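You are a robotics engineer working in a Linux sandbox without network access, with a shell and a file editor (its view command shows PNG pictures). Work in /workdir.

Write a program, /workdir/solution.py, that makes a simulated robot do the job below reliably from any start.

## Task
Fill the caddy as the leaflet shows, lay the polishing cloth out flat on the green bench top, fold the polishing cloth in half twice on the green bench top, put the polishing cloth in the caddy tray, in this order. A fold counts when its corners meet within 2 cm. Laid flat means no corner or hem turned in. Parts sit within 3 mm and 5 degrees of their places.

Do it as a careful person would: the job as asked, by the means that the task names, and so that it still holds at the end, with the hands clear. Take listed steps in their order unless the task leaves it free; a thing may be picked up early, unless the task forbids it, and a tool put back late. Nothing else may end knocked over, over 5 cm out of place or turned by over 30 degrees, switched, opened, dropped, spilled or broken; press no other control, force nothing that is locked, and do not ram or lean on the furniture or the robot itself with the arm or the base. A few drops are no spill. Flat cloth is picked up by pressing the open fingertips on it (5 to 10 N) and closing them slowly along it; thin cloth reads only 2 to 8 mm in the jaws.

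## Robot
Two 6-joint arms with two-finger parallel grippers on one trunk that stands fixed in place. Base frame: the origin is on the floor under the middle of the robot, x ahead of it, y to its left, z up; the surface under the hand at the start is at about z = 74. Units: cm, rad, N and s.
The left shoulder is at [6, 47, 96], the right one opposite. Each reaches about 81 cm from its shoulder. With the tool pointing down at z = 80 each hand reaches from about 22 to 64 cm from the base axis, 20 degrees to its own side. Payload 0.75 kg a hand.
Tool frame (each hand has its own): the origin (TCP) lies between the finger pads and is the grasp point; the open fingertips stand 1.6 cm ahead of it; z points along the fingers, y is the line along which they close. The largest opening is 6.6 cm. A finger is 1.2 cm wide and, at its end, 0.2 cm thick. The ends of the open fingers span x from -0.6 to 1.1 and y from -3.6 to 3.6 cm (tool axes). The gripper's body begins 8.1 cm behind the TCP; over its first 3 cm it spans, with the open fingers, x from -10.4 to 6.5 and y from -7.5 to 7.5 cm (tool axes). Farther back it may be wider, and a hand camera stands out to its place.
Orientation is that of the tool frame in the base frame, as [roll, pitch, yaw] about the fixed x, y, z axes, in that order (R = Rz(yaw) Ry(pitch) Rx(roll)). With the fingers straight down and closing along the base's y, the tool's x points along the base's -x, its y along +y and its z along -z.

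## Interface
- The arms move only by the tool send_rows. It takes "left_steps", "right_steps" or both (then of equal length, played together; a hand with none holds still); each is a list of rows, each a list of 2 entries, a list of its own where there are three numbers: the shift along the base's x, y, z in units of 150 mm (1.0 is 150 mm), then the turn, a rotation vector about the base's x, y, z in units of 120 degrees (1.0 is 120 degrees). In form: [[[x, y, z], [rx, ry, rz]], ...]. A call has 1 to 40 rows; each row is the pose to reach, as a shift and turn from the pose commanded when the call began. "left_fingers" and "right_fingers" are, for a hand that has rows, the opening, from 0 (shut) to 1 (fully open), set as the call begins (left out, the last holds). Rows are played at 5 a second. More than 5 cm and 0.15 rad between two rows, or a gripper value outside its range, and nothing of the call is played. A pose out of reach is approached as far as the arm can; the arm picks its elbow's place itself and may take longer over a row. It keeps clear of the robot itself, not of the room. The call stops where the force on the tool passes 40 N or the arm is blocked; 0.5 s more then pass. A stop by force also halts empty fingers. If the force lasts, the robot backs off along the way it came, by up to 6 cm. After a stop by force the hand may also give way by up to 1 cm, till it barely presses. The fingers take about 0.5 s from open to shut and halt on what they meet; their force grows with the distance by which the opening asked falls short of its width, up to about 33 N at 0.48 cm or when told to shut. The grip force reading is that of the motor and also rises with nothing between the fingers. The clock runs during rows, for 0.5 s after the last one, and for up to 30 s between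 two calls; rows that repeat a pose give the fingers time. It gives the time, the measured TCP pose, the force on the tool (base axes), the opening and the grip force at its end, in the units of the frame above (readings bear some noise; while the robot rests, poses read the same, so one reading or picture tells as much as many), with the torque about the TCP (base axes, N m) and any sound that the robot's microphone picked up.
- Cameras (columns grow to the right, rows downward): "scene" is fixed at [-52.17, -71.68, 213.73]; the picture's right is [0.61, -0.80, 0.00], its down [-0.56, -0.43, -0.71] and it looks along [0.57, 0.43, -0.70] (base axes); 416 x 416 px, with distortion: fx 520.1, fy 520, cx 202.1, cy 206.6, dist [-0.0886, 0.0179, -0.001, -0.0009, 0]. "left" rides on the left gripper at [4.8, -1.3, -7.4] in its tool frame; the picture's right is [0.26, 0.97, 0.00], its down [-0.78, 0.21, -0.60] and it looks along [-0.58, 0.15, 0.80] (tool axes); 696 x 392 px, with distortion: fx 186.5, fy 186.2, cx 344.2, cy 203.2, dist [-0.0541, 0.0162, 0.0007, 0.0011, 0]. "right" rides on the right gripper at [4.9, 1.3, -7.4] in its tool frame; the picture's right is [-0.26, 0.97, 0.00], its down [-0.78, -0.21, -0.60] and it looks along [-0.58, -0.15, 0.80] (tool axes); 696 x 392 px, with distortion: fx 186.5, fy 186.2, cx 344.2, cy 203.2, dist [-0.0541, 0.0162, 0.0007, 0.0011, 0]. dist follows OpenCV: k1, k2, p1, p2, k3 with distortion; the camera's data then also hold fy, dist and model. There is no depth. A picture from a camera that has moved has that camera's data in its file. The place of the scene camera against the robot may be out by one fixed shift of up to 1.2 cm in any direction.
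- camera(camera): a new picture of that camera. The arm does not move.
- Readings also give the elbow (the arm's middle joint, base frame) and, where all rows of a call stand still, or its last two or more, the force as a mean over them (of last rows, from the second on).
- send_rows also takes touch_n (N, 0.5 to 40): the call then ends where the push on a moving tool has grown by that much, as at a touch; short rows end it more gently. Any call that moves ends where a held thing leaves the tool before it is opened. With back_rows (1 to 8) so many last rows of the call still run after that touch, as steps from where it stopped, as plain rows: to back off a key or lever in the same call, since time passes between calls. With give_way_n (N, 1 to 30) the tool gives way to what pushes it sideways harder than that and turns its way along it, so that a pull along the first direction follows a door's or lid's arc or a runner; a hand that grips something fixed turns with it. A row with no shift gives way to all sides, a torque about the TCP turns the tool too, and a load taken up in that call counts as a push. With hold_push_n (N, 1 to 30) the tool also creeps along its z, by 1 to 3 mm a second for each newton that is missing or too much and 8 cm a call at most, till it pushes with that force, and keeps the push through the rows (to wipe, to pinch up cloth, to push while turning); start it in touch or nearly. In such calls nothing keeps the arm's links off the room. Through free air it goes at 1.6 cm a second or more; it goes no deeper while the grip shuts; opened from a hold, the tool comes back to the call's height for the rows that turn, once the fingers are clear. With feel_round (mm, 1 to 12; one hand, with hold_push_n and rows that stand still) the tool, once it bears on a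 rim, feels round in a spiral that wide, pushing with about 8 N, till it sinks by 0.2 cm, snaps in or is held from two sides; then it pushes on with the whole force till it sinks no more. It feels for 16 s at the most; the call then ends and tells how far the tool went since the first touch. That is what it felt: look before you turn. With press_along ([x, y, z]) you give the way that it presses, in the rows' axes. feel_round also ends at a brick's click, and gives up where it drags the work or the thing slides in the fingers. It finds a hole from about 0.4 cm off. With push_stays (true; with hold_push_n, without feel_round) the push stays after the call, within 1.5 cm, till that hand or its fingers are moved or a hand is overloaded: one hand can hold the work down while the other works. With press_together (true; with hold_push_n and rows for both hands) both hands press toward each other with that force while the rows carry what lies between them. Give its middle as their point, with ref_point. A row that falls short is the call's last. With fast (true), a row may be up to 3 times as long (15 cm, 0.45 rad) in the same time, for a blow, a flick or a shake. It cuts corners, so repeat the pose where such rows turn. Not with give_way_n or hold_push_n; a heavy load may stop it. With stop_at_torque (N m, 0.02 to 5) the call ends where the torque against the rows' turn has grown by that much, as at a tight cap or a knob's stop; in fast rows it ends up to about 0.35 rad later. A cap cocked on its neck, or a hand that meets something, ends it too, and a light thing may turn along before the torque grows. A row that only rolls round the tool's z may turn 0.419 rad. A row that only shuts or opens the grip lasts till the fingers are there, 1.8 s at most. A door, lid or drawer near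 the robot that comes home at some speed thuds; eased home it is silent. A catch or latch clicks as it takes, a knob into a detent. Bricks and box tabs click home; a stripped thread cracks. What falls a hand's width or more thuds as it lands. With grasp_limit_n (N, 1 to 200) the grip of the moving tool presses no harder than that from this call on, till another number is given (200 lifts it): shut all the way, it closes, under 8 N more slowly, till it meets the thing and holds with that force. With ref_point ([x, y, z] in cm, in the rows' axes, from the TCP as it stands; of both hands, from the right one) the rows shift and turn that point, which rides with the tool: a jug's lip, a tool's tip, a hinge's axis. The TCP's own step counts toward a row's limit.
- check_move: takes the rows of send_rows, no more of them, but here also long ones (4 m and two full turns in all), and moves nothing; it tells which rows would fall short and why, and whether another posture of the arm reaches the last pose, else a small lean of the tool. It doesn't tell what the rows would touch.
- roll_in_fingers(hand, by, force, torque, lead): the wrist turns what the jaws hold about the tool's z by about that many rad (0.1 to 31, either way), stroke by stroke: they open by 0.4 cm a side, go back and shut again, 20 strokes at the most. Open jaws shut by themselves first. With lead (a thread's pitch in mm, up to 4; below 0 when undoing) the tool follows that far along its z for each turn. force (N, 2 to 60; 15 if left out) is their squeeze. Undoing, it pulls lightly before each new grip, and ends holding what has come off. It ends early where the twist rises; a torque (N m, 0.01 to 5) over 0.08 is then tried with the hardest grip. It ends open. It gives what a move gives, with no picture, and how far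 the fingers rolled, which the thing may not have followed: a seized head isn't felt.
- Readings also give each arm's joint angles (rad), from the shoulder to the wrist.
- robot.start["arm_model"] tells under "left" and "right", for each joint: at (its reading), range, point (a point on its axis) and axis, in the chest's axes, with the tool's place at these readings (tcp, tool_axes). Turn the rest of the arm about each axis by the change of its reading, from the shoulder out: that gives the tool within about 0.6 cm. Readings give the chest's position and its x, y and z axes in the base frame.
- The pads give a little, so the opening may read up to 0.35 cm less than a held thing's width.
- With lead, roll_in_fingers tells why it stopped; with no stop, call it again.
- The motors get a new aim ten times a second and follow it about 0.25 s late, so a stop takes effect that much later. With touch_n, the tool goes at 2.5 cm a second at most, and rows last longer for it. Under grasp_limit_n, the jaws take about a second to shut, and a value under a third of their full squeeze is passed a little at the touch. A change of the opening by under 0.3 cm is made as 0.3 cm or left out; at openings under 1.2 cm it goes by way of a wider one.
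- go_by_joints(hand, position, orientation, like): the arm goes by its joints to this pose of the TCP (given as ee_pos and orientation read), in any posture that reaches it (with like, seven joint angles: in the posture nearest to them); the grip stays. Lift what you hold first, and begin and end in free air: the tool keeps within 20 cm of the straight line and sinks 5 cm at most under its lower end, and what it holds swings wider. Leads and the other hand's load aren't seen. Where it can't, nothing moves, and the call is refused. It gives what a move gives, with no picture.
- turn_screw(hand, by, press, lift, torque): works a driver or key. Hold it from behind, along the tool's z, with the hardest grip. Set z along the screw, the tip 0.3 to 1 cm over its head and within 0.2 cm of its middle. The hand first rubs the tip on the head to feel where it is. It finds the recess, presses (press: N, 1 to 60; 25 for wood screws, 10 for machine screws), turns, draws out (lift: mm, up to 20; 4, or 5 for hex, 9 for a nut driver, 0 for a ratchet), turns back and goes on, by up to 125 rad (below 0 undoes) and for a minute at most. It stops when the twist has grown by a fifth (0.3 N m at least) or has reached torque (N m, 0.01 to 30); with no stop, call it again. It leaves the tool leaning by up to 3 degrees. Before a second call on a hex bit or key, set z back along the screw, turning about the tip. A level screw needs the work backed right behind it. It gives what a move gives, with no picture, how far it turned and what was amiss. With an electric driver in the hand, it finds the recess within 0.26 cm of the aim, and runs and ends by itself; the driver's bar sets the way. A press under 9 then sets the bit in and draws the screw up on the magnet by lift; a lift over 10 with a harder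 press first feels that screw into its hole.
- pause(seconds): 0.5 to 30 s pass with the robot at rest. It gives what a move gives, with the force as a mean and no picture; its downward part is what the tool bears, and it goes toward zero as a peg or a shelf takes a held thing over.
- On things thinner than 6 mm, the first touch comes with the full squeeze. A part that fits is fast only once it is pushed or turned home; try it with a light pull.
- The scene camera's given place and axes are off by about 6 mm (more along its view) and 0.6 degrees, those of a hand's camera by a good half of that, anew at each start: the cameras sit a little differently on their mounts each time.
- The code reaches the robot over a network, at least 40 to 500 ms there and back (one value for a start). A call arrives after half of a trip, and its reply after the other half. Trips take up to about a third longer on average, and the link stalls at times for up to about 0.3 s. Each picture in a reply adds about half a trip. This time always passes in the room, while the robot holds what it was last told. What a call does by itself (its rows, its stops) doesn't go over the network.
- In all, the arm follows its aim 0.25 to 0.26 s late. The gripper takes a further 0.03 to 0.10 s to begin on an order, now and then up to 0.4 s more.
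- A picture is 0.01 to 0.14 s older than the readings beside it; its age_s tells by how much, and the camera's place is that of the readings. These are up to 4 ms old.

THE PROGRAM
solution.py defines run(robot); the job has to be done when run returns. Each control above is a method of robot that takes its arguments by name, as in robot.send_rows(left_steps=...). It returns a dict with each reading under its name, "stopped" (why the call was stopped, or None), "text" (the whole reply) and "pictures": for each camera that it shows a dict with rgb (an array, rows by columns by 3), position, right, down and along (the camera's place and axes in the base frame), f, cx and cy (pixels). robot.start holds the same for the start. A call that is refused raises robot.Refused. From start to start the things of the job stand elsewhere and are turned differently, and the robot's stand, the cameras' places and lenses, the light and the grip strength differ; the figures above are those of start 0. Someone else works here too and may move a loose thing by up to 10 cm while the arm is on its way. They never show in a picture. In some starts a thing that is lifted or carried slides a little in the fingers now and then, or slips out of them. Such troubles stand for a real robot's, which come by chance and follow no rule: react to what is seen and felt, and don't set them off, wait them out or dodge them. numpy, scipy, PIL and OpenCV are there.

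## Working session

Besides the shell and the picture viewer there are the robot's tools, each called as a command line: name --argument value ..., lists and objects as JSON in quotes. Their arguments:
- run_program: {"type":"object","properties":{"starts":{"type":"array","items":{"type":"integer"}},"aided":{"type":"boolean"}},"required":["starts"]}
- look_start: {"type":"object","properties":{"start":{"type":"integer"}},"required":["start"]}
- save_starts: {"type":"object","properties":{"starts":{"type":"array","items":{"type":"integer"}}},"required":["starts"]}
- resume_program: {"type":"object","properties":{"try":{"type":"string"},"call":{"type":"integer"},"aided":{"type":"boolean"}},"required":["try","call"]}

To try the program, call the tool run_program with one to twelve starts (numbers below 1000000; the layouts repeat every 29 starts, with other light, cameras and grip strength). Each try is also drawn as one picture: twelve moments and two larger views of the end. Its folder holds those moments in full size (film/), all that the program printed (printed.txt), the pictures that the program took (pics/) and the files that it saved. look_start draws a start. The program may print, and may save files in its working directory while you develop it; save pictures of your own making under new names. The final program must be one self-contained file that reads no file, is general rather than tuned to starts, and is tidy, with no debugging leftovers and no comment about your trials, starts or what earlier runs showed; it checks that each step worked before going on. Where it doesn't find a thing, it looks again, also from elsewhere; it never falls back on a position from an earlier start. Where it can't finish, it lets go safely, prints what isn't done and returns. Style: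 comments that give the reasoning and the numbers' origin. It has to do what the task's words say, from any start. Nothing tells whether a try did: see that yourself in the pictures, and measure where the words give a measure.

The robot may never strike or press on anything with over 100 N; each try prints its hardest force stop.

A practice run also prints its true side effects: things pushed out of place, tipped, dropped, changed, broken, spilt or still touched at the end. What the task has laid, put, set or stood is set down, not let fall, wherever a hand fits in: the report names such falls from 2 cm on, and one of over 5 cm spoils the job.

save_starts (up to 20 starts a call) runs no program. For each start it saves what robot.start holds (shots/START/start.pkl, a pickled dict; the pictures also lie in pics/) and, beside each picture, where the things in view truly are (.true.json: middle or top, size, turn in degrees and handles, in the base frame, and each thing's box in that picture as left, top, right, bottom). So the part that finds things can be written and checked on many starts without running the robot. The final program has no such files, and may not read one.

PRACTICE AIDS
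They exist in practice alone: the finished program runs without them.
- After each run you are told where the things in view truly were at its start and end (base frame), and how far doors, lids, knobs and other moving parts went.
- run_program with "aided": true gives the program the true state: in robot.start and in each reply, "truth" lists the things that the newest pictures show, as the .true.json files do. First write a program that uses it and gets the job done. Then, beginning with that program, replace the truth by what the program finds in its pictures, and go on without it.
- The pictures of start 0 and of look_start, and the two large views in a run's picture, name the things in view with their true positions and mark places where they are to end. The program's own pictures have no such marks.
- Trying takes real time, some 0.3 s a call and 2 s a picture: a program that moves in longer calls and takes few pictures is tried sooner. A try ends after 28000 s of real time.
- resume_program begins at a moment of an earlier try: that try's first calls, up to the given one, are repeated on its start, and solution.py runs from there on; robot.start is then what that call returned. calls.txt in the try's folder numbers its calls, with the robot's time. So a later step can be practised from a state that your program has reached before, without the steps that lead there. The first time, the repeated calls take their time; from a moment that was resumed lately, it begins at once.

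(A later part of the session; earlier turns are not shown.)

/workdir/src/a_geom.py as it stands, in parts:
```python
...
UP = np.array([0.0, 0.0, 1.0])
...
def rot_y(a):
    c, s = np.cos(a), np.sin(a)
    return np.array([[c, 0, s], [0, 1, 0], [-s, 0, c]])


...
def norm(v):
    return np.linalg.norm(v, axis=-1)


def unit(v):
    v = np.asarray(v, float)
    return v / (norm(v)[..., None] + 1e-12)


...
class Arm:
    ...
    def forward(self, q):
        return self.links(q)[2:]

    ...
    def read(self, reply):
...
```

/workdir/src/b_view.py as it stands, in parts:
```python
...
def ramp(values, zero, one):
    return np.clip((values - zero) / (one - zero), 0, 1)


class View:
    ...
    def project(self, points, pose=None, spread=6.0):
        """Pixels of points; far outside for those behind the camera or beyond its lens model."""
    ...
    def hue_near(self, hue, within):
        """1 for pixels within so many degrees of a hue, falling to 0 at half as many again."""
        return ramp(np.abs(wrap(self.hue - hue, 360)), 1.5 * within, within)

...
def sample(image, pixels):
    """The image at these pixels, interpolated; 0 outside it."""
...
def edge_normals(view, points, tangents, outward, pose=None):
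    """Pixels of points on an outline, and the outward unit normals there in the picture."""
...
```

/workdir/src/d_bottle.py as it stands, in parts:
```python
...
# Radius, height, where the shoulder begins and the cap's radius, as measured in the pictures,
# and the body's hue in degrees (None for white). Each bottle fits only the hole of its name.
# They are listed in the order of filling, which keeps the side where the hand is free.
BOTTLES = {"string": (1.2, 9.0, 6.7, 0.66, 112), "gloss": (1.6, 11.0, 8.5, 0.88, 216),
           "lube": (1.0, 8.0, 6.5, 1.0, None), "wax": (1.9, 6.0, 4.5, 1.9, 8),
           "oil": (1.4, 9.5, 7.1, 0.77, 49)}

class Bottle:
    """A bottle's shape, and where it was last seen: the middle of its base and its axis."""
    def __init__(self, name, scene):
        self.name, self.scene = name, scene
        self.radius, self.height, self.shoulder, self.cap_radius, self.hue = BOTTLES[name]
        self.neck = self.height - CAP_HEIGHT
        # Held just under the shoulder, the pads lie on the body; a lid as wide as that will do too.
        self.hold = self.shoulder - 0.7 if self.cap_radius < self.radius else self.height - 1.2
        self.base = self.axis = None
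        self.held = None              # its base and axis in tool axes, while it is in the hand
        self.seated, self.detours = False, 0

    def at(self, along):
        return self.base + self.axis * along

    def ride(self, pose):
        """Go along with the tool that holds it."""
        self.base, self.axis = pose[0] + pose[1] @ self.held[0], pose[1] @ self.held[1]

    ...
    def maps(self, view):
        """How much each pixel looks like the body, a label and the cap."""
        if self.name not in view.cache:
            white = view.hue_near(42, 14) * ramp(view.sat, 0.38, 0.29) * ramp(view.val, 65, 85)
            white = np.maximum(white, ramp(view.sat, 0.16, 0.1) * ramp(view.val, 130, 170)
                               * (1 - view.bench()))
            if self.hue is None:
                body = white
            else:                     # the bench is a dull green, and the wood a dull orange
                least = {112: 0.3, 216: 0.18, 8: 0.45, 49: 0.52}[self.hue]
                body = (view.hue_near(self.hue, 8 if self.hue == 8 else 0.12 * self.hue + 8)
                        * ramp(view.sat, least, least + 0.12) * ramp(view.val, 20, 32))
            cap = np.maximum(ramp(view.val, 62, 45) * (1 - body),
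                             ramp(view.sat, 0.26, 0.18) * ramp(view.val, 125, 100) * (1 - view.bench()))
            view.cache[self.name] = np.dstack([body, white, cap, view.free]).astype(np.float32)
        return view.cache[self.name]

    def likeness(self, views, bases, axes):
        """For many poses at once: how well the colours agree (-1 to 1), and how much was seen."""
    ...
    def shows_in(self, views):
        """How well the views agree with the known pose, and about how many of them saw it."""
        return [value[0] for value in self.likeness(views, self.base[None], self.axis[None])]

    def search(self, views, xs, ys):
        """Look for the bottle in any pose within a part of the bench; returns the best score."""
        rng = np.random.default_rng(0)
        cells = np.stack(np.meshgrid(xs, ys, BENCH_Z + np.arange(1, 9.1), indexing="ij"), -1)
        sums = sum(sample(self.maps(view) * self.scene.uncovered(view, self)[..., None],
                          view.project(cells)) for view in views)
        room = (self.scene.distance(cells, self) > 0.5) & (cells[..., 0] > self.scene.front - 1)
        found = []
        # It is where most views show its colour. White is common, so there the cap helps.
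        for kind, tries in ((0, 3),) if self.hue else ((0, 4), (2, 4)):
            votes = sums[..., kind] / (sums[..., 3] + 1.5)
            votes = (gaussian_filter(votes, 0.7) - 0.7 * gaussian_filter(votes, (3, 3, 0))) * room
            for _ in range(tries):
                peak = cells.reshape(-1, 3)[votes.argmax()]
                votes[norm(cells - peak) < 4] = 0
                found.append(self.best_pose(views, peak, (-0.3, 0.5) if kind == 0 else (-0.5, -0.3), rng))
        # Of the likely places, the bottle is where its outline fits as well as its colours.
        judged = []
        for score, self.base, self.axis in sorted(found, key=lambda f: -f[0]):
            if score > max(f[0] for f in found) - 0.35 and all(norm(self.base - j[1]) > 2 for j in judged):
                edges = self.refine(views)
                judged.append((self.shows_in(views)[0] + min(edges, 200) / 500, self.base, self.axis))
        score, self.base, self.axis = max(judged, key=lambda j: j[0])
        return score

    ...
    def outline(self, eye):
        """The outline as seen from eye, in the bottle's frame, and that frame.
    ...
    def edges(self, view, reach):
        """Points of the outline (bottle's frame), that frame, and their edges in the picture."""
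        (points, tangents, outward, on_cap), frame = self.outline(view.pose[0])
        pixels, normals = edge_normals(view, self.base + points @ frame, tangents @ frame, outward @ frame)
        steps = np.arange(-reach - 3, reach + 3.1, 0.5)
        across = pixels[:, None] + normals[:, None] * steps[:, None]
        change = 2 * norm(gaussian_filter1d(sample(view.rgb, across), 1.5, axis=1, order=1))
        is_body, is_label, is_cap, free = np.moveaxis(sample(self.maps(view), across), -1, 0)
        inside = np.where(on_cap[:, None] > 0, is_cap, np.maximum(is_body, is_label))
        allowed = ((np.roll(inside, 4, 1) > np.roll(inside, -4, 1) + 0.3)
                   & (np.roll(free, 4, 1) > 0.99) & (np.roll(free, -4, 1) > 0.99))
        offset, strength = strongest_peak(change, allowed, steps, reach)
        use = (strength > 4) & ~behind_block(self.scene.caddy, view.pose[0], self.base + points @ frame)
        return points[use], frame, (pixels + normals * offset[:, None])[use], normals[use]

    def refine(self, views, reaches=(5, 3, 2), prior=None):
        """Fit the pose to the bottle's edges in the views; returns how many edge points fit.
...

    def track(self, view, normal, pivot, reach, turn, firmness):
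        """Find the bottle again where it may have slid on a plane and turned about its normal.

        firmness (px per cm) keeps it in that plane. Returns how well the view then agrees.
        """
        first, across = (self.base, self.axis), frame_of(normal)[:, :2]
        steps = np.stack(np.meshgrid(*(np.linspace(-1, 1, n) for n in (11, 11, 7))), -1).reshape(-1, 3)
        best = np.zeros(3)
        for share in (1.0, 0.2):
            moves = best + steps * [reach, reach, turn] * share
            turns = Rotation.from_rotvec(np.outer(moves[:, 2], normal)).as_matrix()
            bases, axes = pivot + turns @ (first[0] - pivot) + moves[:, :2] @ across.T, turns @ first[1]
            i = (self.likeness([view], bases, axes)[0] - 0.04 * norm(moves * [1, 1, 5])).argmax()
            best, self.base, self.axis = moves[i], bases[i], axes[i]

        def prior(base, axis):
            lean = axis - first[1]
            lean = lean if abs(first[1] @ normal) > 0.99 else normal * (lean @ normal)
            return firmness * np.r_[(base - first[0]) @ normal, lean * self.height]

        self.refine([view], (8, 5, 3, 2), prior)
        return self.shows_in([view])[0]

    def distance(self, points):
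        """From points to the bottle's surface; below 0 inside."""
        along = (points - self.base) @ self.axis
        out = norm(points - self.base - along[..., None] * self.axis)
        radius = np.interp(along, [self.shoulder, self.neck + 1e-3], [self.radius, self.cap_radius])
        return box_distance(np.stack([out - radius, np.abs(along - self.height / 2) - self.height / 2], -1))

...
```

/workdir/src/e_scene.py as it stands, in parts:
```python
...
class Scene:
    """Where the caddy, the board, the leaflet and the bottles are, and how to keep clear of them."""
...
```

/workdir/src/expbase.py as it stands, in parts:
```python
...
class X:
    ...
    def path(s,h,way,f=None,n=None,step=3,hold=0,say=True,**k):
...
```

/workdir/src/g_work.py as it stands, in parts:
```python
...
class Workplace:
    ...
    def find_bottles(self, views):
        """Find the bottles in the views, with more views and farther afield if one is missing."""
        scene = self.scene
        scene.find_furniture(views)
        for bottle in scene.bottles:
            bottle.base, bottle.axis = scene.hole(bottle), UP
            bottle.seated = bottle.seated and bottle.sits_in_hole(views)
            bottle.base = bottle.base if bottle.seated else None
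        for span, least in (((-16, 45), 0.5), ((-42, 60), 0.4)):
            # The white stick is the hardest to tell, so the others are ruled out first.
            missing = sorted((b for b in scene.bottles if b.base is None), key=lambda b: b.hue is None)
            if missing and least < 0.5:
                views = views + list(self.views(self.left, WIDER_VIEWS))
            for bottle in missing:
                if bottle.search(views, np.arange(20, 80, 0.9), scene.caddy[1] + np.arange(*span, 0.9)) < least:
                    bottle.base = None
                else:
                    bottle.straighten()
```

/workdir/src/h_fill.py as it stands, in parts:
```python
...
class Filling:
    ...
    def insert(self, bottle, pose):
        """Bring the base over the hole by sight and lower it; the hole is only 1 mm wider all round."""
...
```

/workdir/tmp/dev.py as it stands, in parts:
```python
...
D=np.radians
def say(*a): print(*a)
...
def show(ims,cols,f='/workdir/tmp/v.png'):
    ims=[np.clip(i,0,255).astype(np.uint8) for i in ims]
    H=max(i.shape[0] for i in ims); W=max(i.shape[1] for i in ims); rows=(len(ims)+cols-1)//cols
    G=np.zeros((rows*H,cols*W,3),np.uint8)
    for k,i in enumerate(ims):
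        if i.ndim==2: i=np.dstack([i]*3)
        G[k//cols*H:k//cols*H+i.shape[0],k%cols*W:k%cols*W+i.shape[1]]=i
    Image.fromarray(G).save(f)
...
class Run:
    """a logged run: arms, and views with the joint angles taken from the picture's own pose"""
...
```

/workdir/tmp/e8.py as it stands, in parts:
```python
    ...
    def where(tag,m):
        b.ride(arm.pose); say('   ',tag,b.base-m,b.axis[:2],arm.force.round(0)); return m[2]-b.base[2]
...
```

```bash
cd /workdir && python3 - <<'E'
p='/workdir/src/d_bottle.py'; s=open(p).read()
s=s.replace('''                least = {112: 0.3, 216: 0.18, 8: 0.45, 49: 0.52}[self.hue]
                body = (view.hue_near(self.hue, 8 if self.hue == 8 else 0.12 * self.hue + 8)
                        * ramp(view.sat, least, least + 0.12) * ramp(view.val, 20, 32))
''','''                hue, within, least = self.colour
                body = view.hue_near(hue, within) * ramp(view.sat, least, least + 0.12) * ramp(view.val, 20, 32)
''')
s=s.replace("self.cap_radius, self.hue = BOTTLES","self.cap_radius, self.colour = BOTTLES").replace("if self.hue is None:","if self.colour is None:").replace("if self.hue else","if self.colour else")
s=s.replace('''# and the body's hue in degrees (None for white). Each bottle fits only the hole of its name.
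# They are listed in the order of filling, which keeps the side where the hand is free.
BOTTLES = {"string": (1.2, 9.0, 6.7, 0.66, 112), "gloss": (1.6, 11.0, 8.5, 0.88, 216),
           "lube": (1.0, 8.0, 6.5, 1.0, None), "wax": (1.9, 6.0, 4.5, 1.9, 8),
           "oil": (1.4, 9.5, 7.1, 0.77, 49)}''','''# and the body's hue, its spread (degrees) and least saturation, or None for white. They are
# listed in the order of filling, from right to left, which keeps the hand's side free.
BOTTLES = {"string": (1.2, 9.0, 6.7, 0.66, (106, 31, 0.3)),
           "gloss": (1.6, 11.0, 8.5, 0.88, (216, 34, 0.18)),
           "lube": (1.0, 8.0, 6.5, 1.0, None),
           "wax": (1.9, 6.0, 4.5, 1.9, (8, 8, 0.45)),
           "oil": (1.4, 9.5, 7.1, 0.77, (49, 14, 0.52))}''')
s=s.replace('''                   & (np.roll(free, 4, 1) > 0.99) & (np.roll(free, -4, 1) > 0.99))
''','''                   & (np.minimum(np.roll(free, 4, 1), np.roll(free, -4, 1)) > 0.99 - bool(self.held)))
''')
a=s.index('    def track('); e=s.index('    def distance(self, points):')
s=s[:a]+'''    def track(self, view):
        """Find the resting bottle again within 2.5 cm; returns how well the view then agrees."""
        base, axis, middle = self.base, self.axis, self.at(self.height / 2)
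        steps = np.stack(np.meshgrid(*(np.linspace(-1, 1, n) for n in (11, 11, 7))), -1).reshape(-1, 3)
        best = np.zeros(3)
        for span in ([2.5, 2.5, 0.3], [0.5, 0.5, 0.06]):      # x, y and the turn
            moves = best + steps * span
            axes = Rotation.from_rotvec(np.outer(moves[:, 2], UP)).apply(axis)
            bases = middle + moves * [1, 1, 0] - axes * self.height / 2
            i = (self.likeness([view], bases, axes)[0] - 0.06 * norm(moves * [1, 1, 5])).argmax()
            best, self.base, self.axis = moves[i], bases[i], axes[i]
        # One view tells little about depth, so the height and the slope are held as they were.
        held = [1, 1, 1] if axis[2] > 0.99 else [0, 0, 1]
        self.refine([view], (8, 5, 3, 2),
                    lambda b, a: 30 * np.r_[b[2] - base[2], (a - axis) * held * self.height])
        return self.shows_in([view])[0]

    def find_in_hand(self, view, pose):
        """Find how the bottle sits in the jaws of a tool at this pose; returns how far it has slid.

        From the hand's camera, depth shows only in the bottle's width. So what is known from
        the grasp is kept, unless the base and the cap clearly show elsewhere.
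        """
        self.ride(pose)
        (points, tangents, outward, on_cap), frame = self.outline(view.pose[0])
        normals = edge_normals(view, self.base + points @ frame, tangents @ frame, outward @ frame)[1]
        # Slides along the axis, and shifts of the base and of the top across it, between the pads.
        moves = np.stack(np.meshgrid(np.arange(-3, 1.6, 0.1), np.arange(-2.4, 2.5, 0.2),
                                     np.arange(-1.2, 1.3, 0.12)), -1).reshape(-1, 3)
        across, share = np.cross(pose[1][:, 1], self.axis), points[:, 2] / self.height
        pixels = view.project(self.base + points @ frame + moves[:, None, :1] * self.axis
                              + (moves[:, 1:] @ [1 - share, share])[..., None] * across)
        logs = cv2.GaussianBlur(np.log(view.rgb + 12), (0, 0), 1.0)
        step = norm(sample(logs, pixels + 1.5 * normals) - sample(logs, pixels - 1.5 * normals))
        inner, outer = (sample(self.maps(view), pixels + side * normals) for side in (-3.5, 3.5))
        right = np.where(on_cap, inner[..., 2] * (1 - 0.5 * outer[..., 2]),
                         inner[..., :2].max(-1) * (1 - outer[..., 0]))
        weights = np.where(np.abs(tangents[:, 2]) > 0.5, 0.4, 1.0)       # the sides tell less than the rims
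        support = (np.tanh(step) * (0.3 + 0.7 * right)) @ weights / weights.sum()
        doubt = 0.08 * np.tanh(np.maximum(norm(moves) - 0.2, 0) / 0.3) + 0.03 * norm(moves * [0.5, 1, 1])
        slide, low, high = move = moves[(support - doubt).argmax()]
        say("   slide", move, support[(support - doubt).argmax()], support[norm(moves) < 0.25].max())
        firmness = 60
        if norm(move) > 0.3:
            self.base = self.base + slide * self.axis + low * across
            self.axis, firmness = unit(self.axis * self.height + (high - low) * across), 8
        base, axis = self.base, self.axis
        self.refine([view], (4, 3, 2), lambda b, a: firmness * np.r_[(b - base) @ axis, 7 * (a - axis)])
        self.held = (pose[1].T @ (self.base - pose[0]), pose[1].T @ self.axis)
        return norm(move)

'''+s[e:]
open(p,'w').write(s)
p='/workdir/src/g_work.py'; s=open(p).read()
s=s.replace("b.hue is None","b.colour is None"); open(p,'w').write(s)
p='/workdir/tmp/b3.py'; s=open(p).read()
s=s.replace("b.hue is None","b.colour is None"); open(p,'w').write(s)
E
cat > tmp/h1.py <<'E'
import sys; sys.path.insert(0,'tmp')
from dev import *
import dev
dev.say=lambda *a:None
rng=np.random.default_rng(0); ims=[]
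for d,k in (('010_start59','string'),('010_start64','lube'),('010_start58','gloss'),('010_start62','wax'),('009_start64','string')):
    r=Run(d,from_pic=False); S=Scene(r.arms,np.array([0,200,0.])); b=Bottle(k,S); A=r.arms[0]
    V=[v for v in r.views if v.arm is A and abs(v.width-2*b.radius+.17)<.15 and v.n>30][:1]
    for v in V:
        pose=A.forward(v.q); ax=np.array([-np.sin(D(25)),0,-np.cos(D(25))]); b.held=(-ax*b.hold,ax); t=time.time()
        s=b.find_in_hand(v,pose); h=b.held; print(k,'slid',round(s,2),h[0]+ax*b.hold,h[1]-ax,round(time.time()-t,1))
        for m in ([.5,0,0],[1,0,0],[2,0,0],[0,.5,0],[0,0,8],[0,0,-15],[.7,.4,10],[.7,-.4,-5]):
            R=rot_y(D(m[2])); b.held=(R@h[0]+h[1]*m[0]+np.cross([0,1,0],h[1])*m[1],R@h[1]); b.find_in_hand(v,pose)
            print('    ',m,b.held[0]-h[0],np.degrees(norm(b.held[1]-h[1])).round(1))
E
python3 tmp/h1.py
```

```text
string slid 1.18 [-0.96  0.12  0.17] [ 0.15  0.   -0.06] 0.4
     [0.5, 0, 0] [0.07 0.03 0.03] 1.5
     [1, 0, 0] [0.07 0.03 0.03] 1.5
     [2, 0, 0] [0.07 0.03 0.03] 1.5
     [0, 0.5, 0] [0.08 0.03 0.03] 1.7
     [0, 0, 8] [0.07 0.03 0.02] 1.3
     [0, 0, -15] [-0.01  0.04  0.36] 1.4
     [0.7, 0.4, 10] [0.08 0.03 0.03] 1.5
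     [0.7, -0.4, -5] [0.05 0.02 0.02] 1.0
gloss slid 1.27 [-0.96  0.11  0.27] [ 0.14 -0.   -0.05] 0.3
     [0.5, 0, 0] [0.01 0.   0.01] 0.2
     [1, 0, 0] [0.01 0.   0.01] 0.2
     [2, 0, 0] [0.01 0.   0.01] 0.2
     [0, 0.5, 0] [ 0.   -0.    0.01] 0.1
     [0, 0, 8] [0.01 0.   0.01] 0.2
     [0, 0, -15] [-2.   -0.09  0.36] 15.0
     [0.7, 0.4, 10] [0.03 0.03 0.02] 0.5
     [0.7, -0.4, -5] [0.   0.01 0.01] 0.2
wax slid 1.02 [-0.09 -0.14  0.48] [-0.04 -0.01  0.02] 0.3
     [0.5, 0, 0] [-0.01 -0.02 -0.03] 1.9
     [1, 0, 0] [-0.05 -0.02 -0.  ] 2.4
     [2, 0, 0] [-0.01 -0.02 -0.03] 1.9
     [0, 0.5, 0] [-0.06 -0.02  0.  ] 2.7
     [0, 0, 8] [ 0.08  0.   -0.08] 4.0
     [0, 0, -15] [-0.18  0.03  0.08] 7.1
     [0.7, 0.4, 10] [ 0.18 -0.   -0.16] 9.4
     [0.7, -0.4, -5] [-0.06 -0.02  0.01] 2.6
string slid 1.2 [-0.15  0.23  0.15] [ 0.11 -0.02 -0.04] 0.4
     [0.5, 0, 0] [ 0.03  0.03 -0.08] 1.3
     [1, 0, 0] [ 0.03  0.03 -0.08] 1.3
     [2, 0, 0] [0.01 0.02 0.09] 1.5
     [0, 0.5, 0] [0.01 0.03 0.07] 1.3
     [0, 0, 8] [0.02 0.04 0.03] 1.6
     [0, 0, -15] [-0.04  0.07  0.45] 0.9
     [0.7, 0.4, 10] [0.01 0.03 0.1 ] 1.8
     [0.7, -0.4, -5] [0.01 0.03 0.08] 1.2
```

```bash
cd /workdir && cat > tmp/h2.py <<'E'
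import sys; sys.path.insert(0,'tmp')
from dev import *
ims=[]
def over(v,b,k=3.2):
    im=cv2.resize(np.sqrt(v.rgb[80:285,305:400]/255)*255,None,fx=k,fy=k,interpolation=cv2.INTER_CUBIC)
    (p,t,o,c),f=b.outline(v.pose[0])
    for u in v.project(b.base+p@f): cv2.circle(im,tuple(np.round((u-[305,80]+.5)*k-.5).astype(int).tolist()),1,(255,0,255),-1)
    return im
a=[];c=[]
for d,k,T in (('010_start59','string',18),('010_start64','lube',25),('010_start58','gloss',18),('010_start62','wax',25),('009_start64','string',25)):
    r=Run(d,from_pic=False); S=Scene(r.arms,np.array([0,200,0.])); b=Bottle(k,S); A=r.arms[0]
    v=[v for v in r.views if v.arm is A and abs(v.width-2*b.radius+.2)<.2 and v.n>30][0]
    pose=A.forward(v.q); ax=np.array([-np.sin(D(T)),0,-np.cos(D(T))]); b.held=(-ax*b.hold,ax); b.ride(pose); a.append(over(v,b))
    s=b.find_in_hand(v,pose); c.append(over(v,b)); print(k,v.width,b.held[0]+ax*b.hold,b.held[1]-ax)
show(a+c,5)
E
python3 tmp/h2.py
```

```text
   slide [ 0.3   0.   -0.48] 0.4794453601806592 0.402855118115743
string 2.24 [-0.24  0.12 -0.12] [ 0.04  0.   -0.01]
   slide [ 0.   0.2 -0. ] 0.2563729161295939 0.26190278600095895
lube 1.68 [-0.19  0.29  0.1 ] [ 0.  0. -0.]
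   slide [ 0.1   0.   -0.24] 0.4774348341119594 0.42603387645421886
gloss 3.07 [-0.05  0.13  0.01] [ 0. -0. -0.]
   slide [-0.6   0.4   0.72] 0.4027196057566575 0.2560117410469268
wax 3.52 [-0.09 -0.14  0.48] [-0.04 -0.01  0.02]
   slide [ 0.   0.  -1.2] 0.3447931219895299 0.19292152463876377
string 2.26 [-0.15  0.23  0.15] [ 0.11 -0.02 -0.04]
```

View /workdir/tmp/v.png

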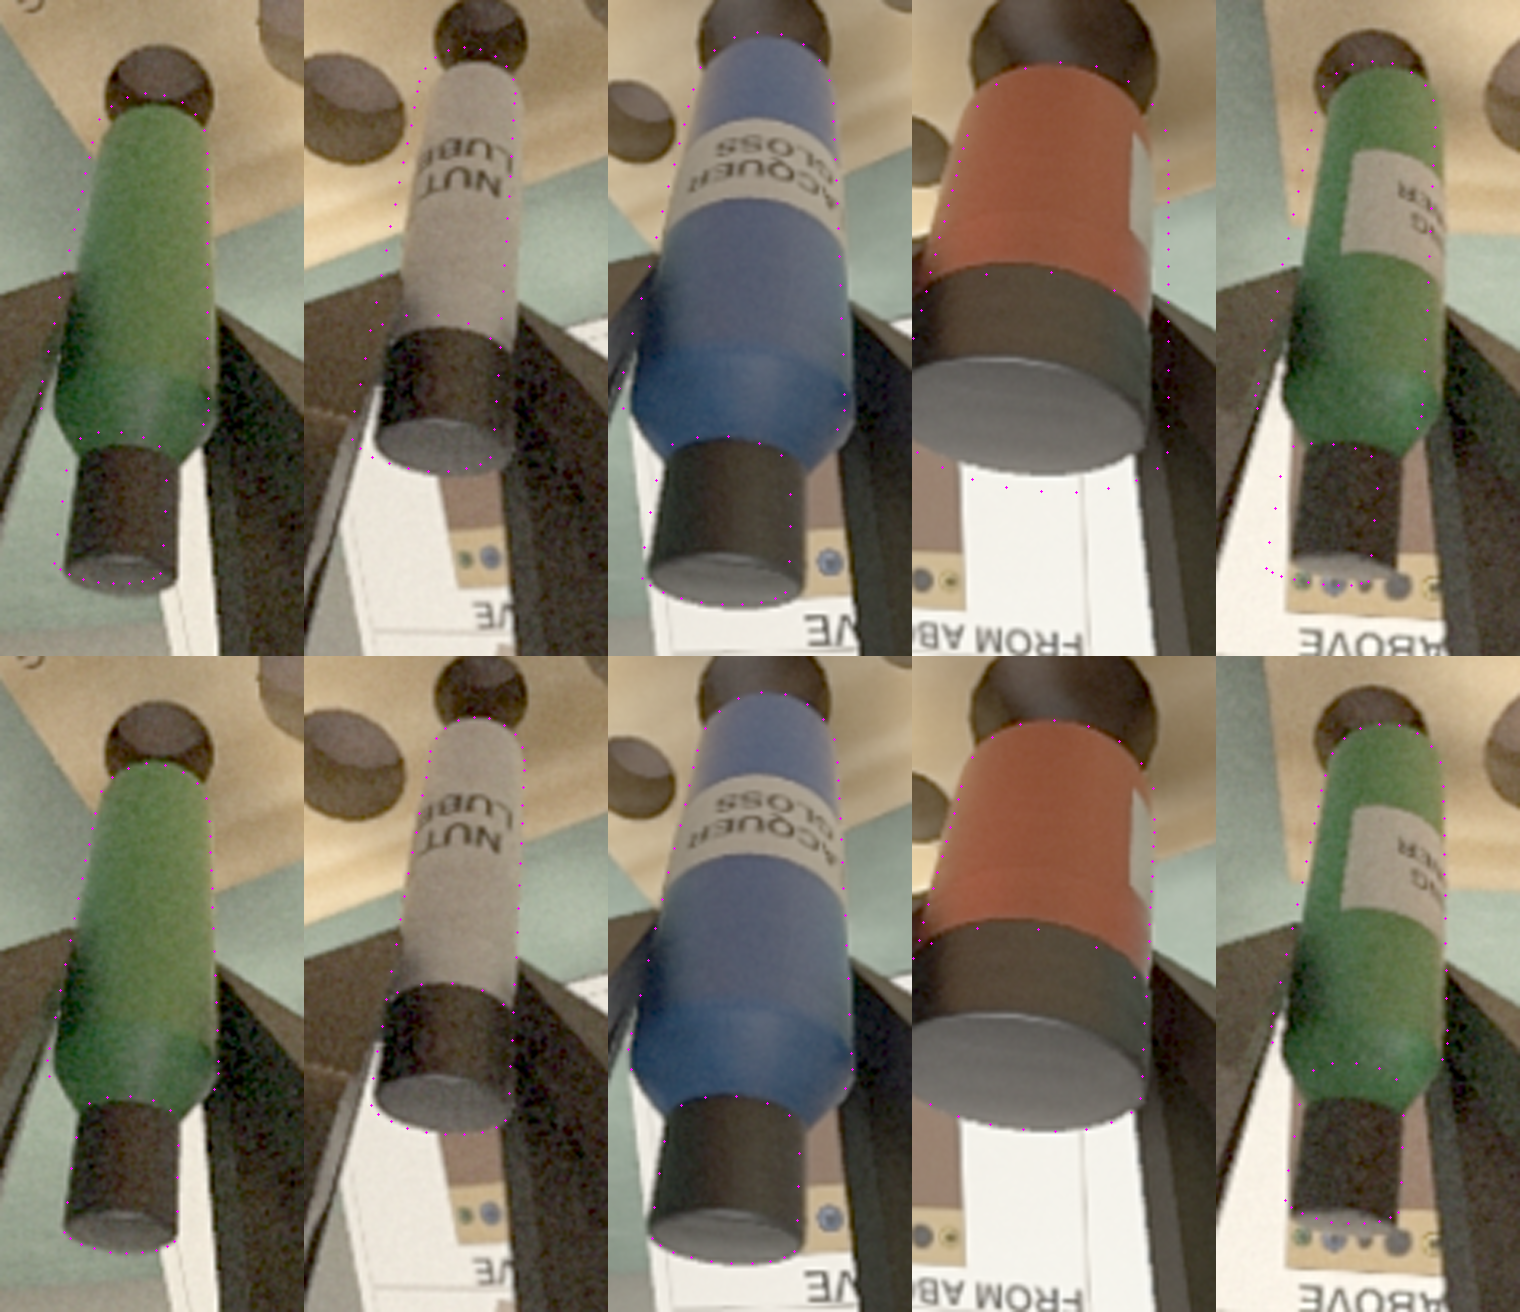

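```bash
cd /workdir && ls -la src tmp && wc -l src/*.py
```

```text
src:
total 120
drwxr-xr-x 2 agent agent  4096 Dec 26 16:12 .
drwxr-xr-x 9 agent agent  4096 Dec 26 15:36 ..
-rw-r--r-- 1 agent agent 16000 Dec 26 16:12 a_geom.py
-rw-r--r-- 1 agent agent  7883 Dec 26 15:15 b_view.py
-rw-r--r-- 1 agent agent  8507 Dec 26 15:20 c_caddy.py
-rw-r--r-- 1 agent agent  1425 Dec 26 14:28 cam.py
-rw-r--r-- 1 agent agent 19435 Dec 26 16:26 d_bottle.py
-rw-r--r-- 1 agent agent  2091 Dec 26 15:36 dbg.py
-rw-r--r-- 1 agent agent  7302 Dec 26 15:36 e_scene.py
-rw-r--r-- 1 agent agent  2001 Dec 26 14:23 expbase.py
-rw-r--r-- 1 agent agent  8872 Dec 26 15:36 f_plan.py
-rw-r--r-- 1 agent agent  6364 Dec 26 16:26 g_work.py
-rw-r--r-- 1 agent agent  9277 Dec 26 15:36 h_fill.py
-rw-r--r-- 1 agent agent  1858 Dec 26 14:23 kin.py

tmp:
total 16288
drwxr-xr-x 2 agent agent    4096 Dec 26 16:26 .
drwxr-xr-x 9 agent agent    4096 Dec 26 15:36 ..
-rw-r--r-- 1 agent agent     700 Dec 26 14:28 a2.py
-rw-r--r-- 1 agent agent     334 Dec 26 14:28 a3.py
-rw-r--r-- 1 agent agent    1995 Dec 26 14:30 a4.py
-rw-r--r-- 1 agent agent    1346 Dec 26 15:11 b1.py
-rw-r--r-- 1 agent agent    1639 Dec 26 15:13 b2.py
-rw-r--r-- 1 agent agent    1221 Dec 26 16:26 b3.py
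-rw-r--r-- 1 agent agent    1035 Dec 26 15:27 b4.py
-rw-r--r-- 1 agent agent    8365 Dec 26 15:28 bot8.pkl
-rw-r--r-- 1 agent agent     776 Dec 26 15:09 c1.py
-rw-r--r-- 1 agent agent    1237 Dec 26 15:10 c2.py
-rw-r--r-- 1 agent agent    4658 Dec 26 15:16 cal8.pkl
-rw-r--r-- 1 agent agent    2241 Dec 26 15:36 dev.py
-rw-r--r-- 1 agent agent     905 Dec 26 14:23 e2.py
-rw-r--r-- 1 agent agent    1192 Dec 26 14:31 e3.py
-rw-r--r-- 1 agent agent    2808 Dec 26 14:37 e4.py
-rw-r--r-- 1 agent agent    2865 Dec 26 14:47 e5.py
-rw-r--r-- 1 agent agent    1675 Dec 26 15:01 e6.py
-rw-r--r-- 1 agent agent     326 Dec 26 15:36 e7.py
-rw-r--r-- 1 agent agent    2778 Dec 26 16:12 e8.py
-rw-r--r-- 1 agent agent  176447 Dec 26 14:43 end.png
-rw-r--r-- 1 agent agent    1477 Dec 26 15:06 f1.py
-rw-r--r-- 1 agent agent    1255 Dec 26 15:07 f2.py
-rw-r--r-- 1 agent agent     401 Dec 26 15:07 f3.py
-rwxr-xr-x 1 agent agent     802 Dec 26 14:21 grid.py
-rw-r--r-- 1 agent agent     988 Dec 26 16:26 h1.py
-rw-r--r-- 1 agent agent     949 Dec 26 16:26 h2.py
-rw-r--r-- 1 agent agent     736 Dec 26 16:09 j1.py
-rw-r--r-- 1 agent agent    1502 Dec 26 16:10 j2.py
-rw-r--r-- 1 agent agent     527 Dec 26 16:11 j3.py
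-rw-r--r-- 1 agent agent     738 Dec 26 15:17 l1.py
-rw-r--r-- 1 agent agent     375 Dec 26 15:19 l2.py
-rw-r--r-- 1 agent agent     610 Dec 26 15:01 ls.py
-rw-r--r-- 1 agent agent 2677116 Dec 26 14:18 m0.png
-rw-r--r-- 1 agent agent 2543606 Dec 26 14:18 m12.png
-rw-r--r-- 1 agent agent 2753838 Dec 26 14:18 m18.png
-rw-r--r-- 1 agent agent 2801131 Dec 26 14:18 m24.png
-rw-r--r-- 1 agent agent 2634528 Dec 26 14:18 m6.png
-rw-r--r-- 1 agent agent     492 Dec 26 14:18 mont.py
-rw-r--r-- 1 agent agent    1572 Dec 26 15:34 o1.txt
-rw-r--r-- 1 agent agent    1662 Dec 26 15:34 o2.txt
-rw-r--r-- 1 agent agent    2197 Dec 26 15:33 p1.py
-rw-r--r-- 1 agent agent    1222 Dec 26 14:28 plot.py
-rw-r--r-- 1 agent agent  379327 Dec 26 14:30 reg0.pkl
-rw-r--r-- 1 agent agent    4394 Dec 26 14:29 reg0.py
-rw-r--r-- 1 agent agent     807 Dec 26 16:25 s1.py
-rw-r--r-- 1 agent agent 1828035 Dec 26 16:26 v.png
-rw-r--r-- 1 agent agent  684690 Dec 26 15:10 w.png
  379 src/a_geom.py
  163 src/b_view.py
  180 src/c_caddy.py
   24 src/cam.py
  320 src/d_bottle.py
   36 src/dbg.py
  137 src/e_scene.py
   37 src/expbase.py
  156 src/f_plan.py
  124 src/g_work.py
  192 src/h_fill.py
   33 src/kin.py
 1781 total
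```

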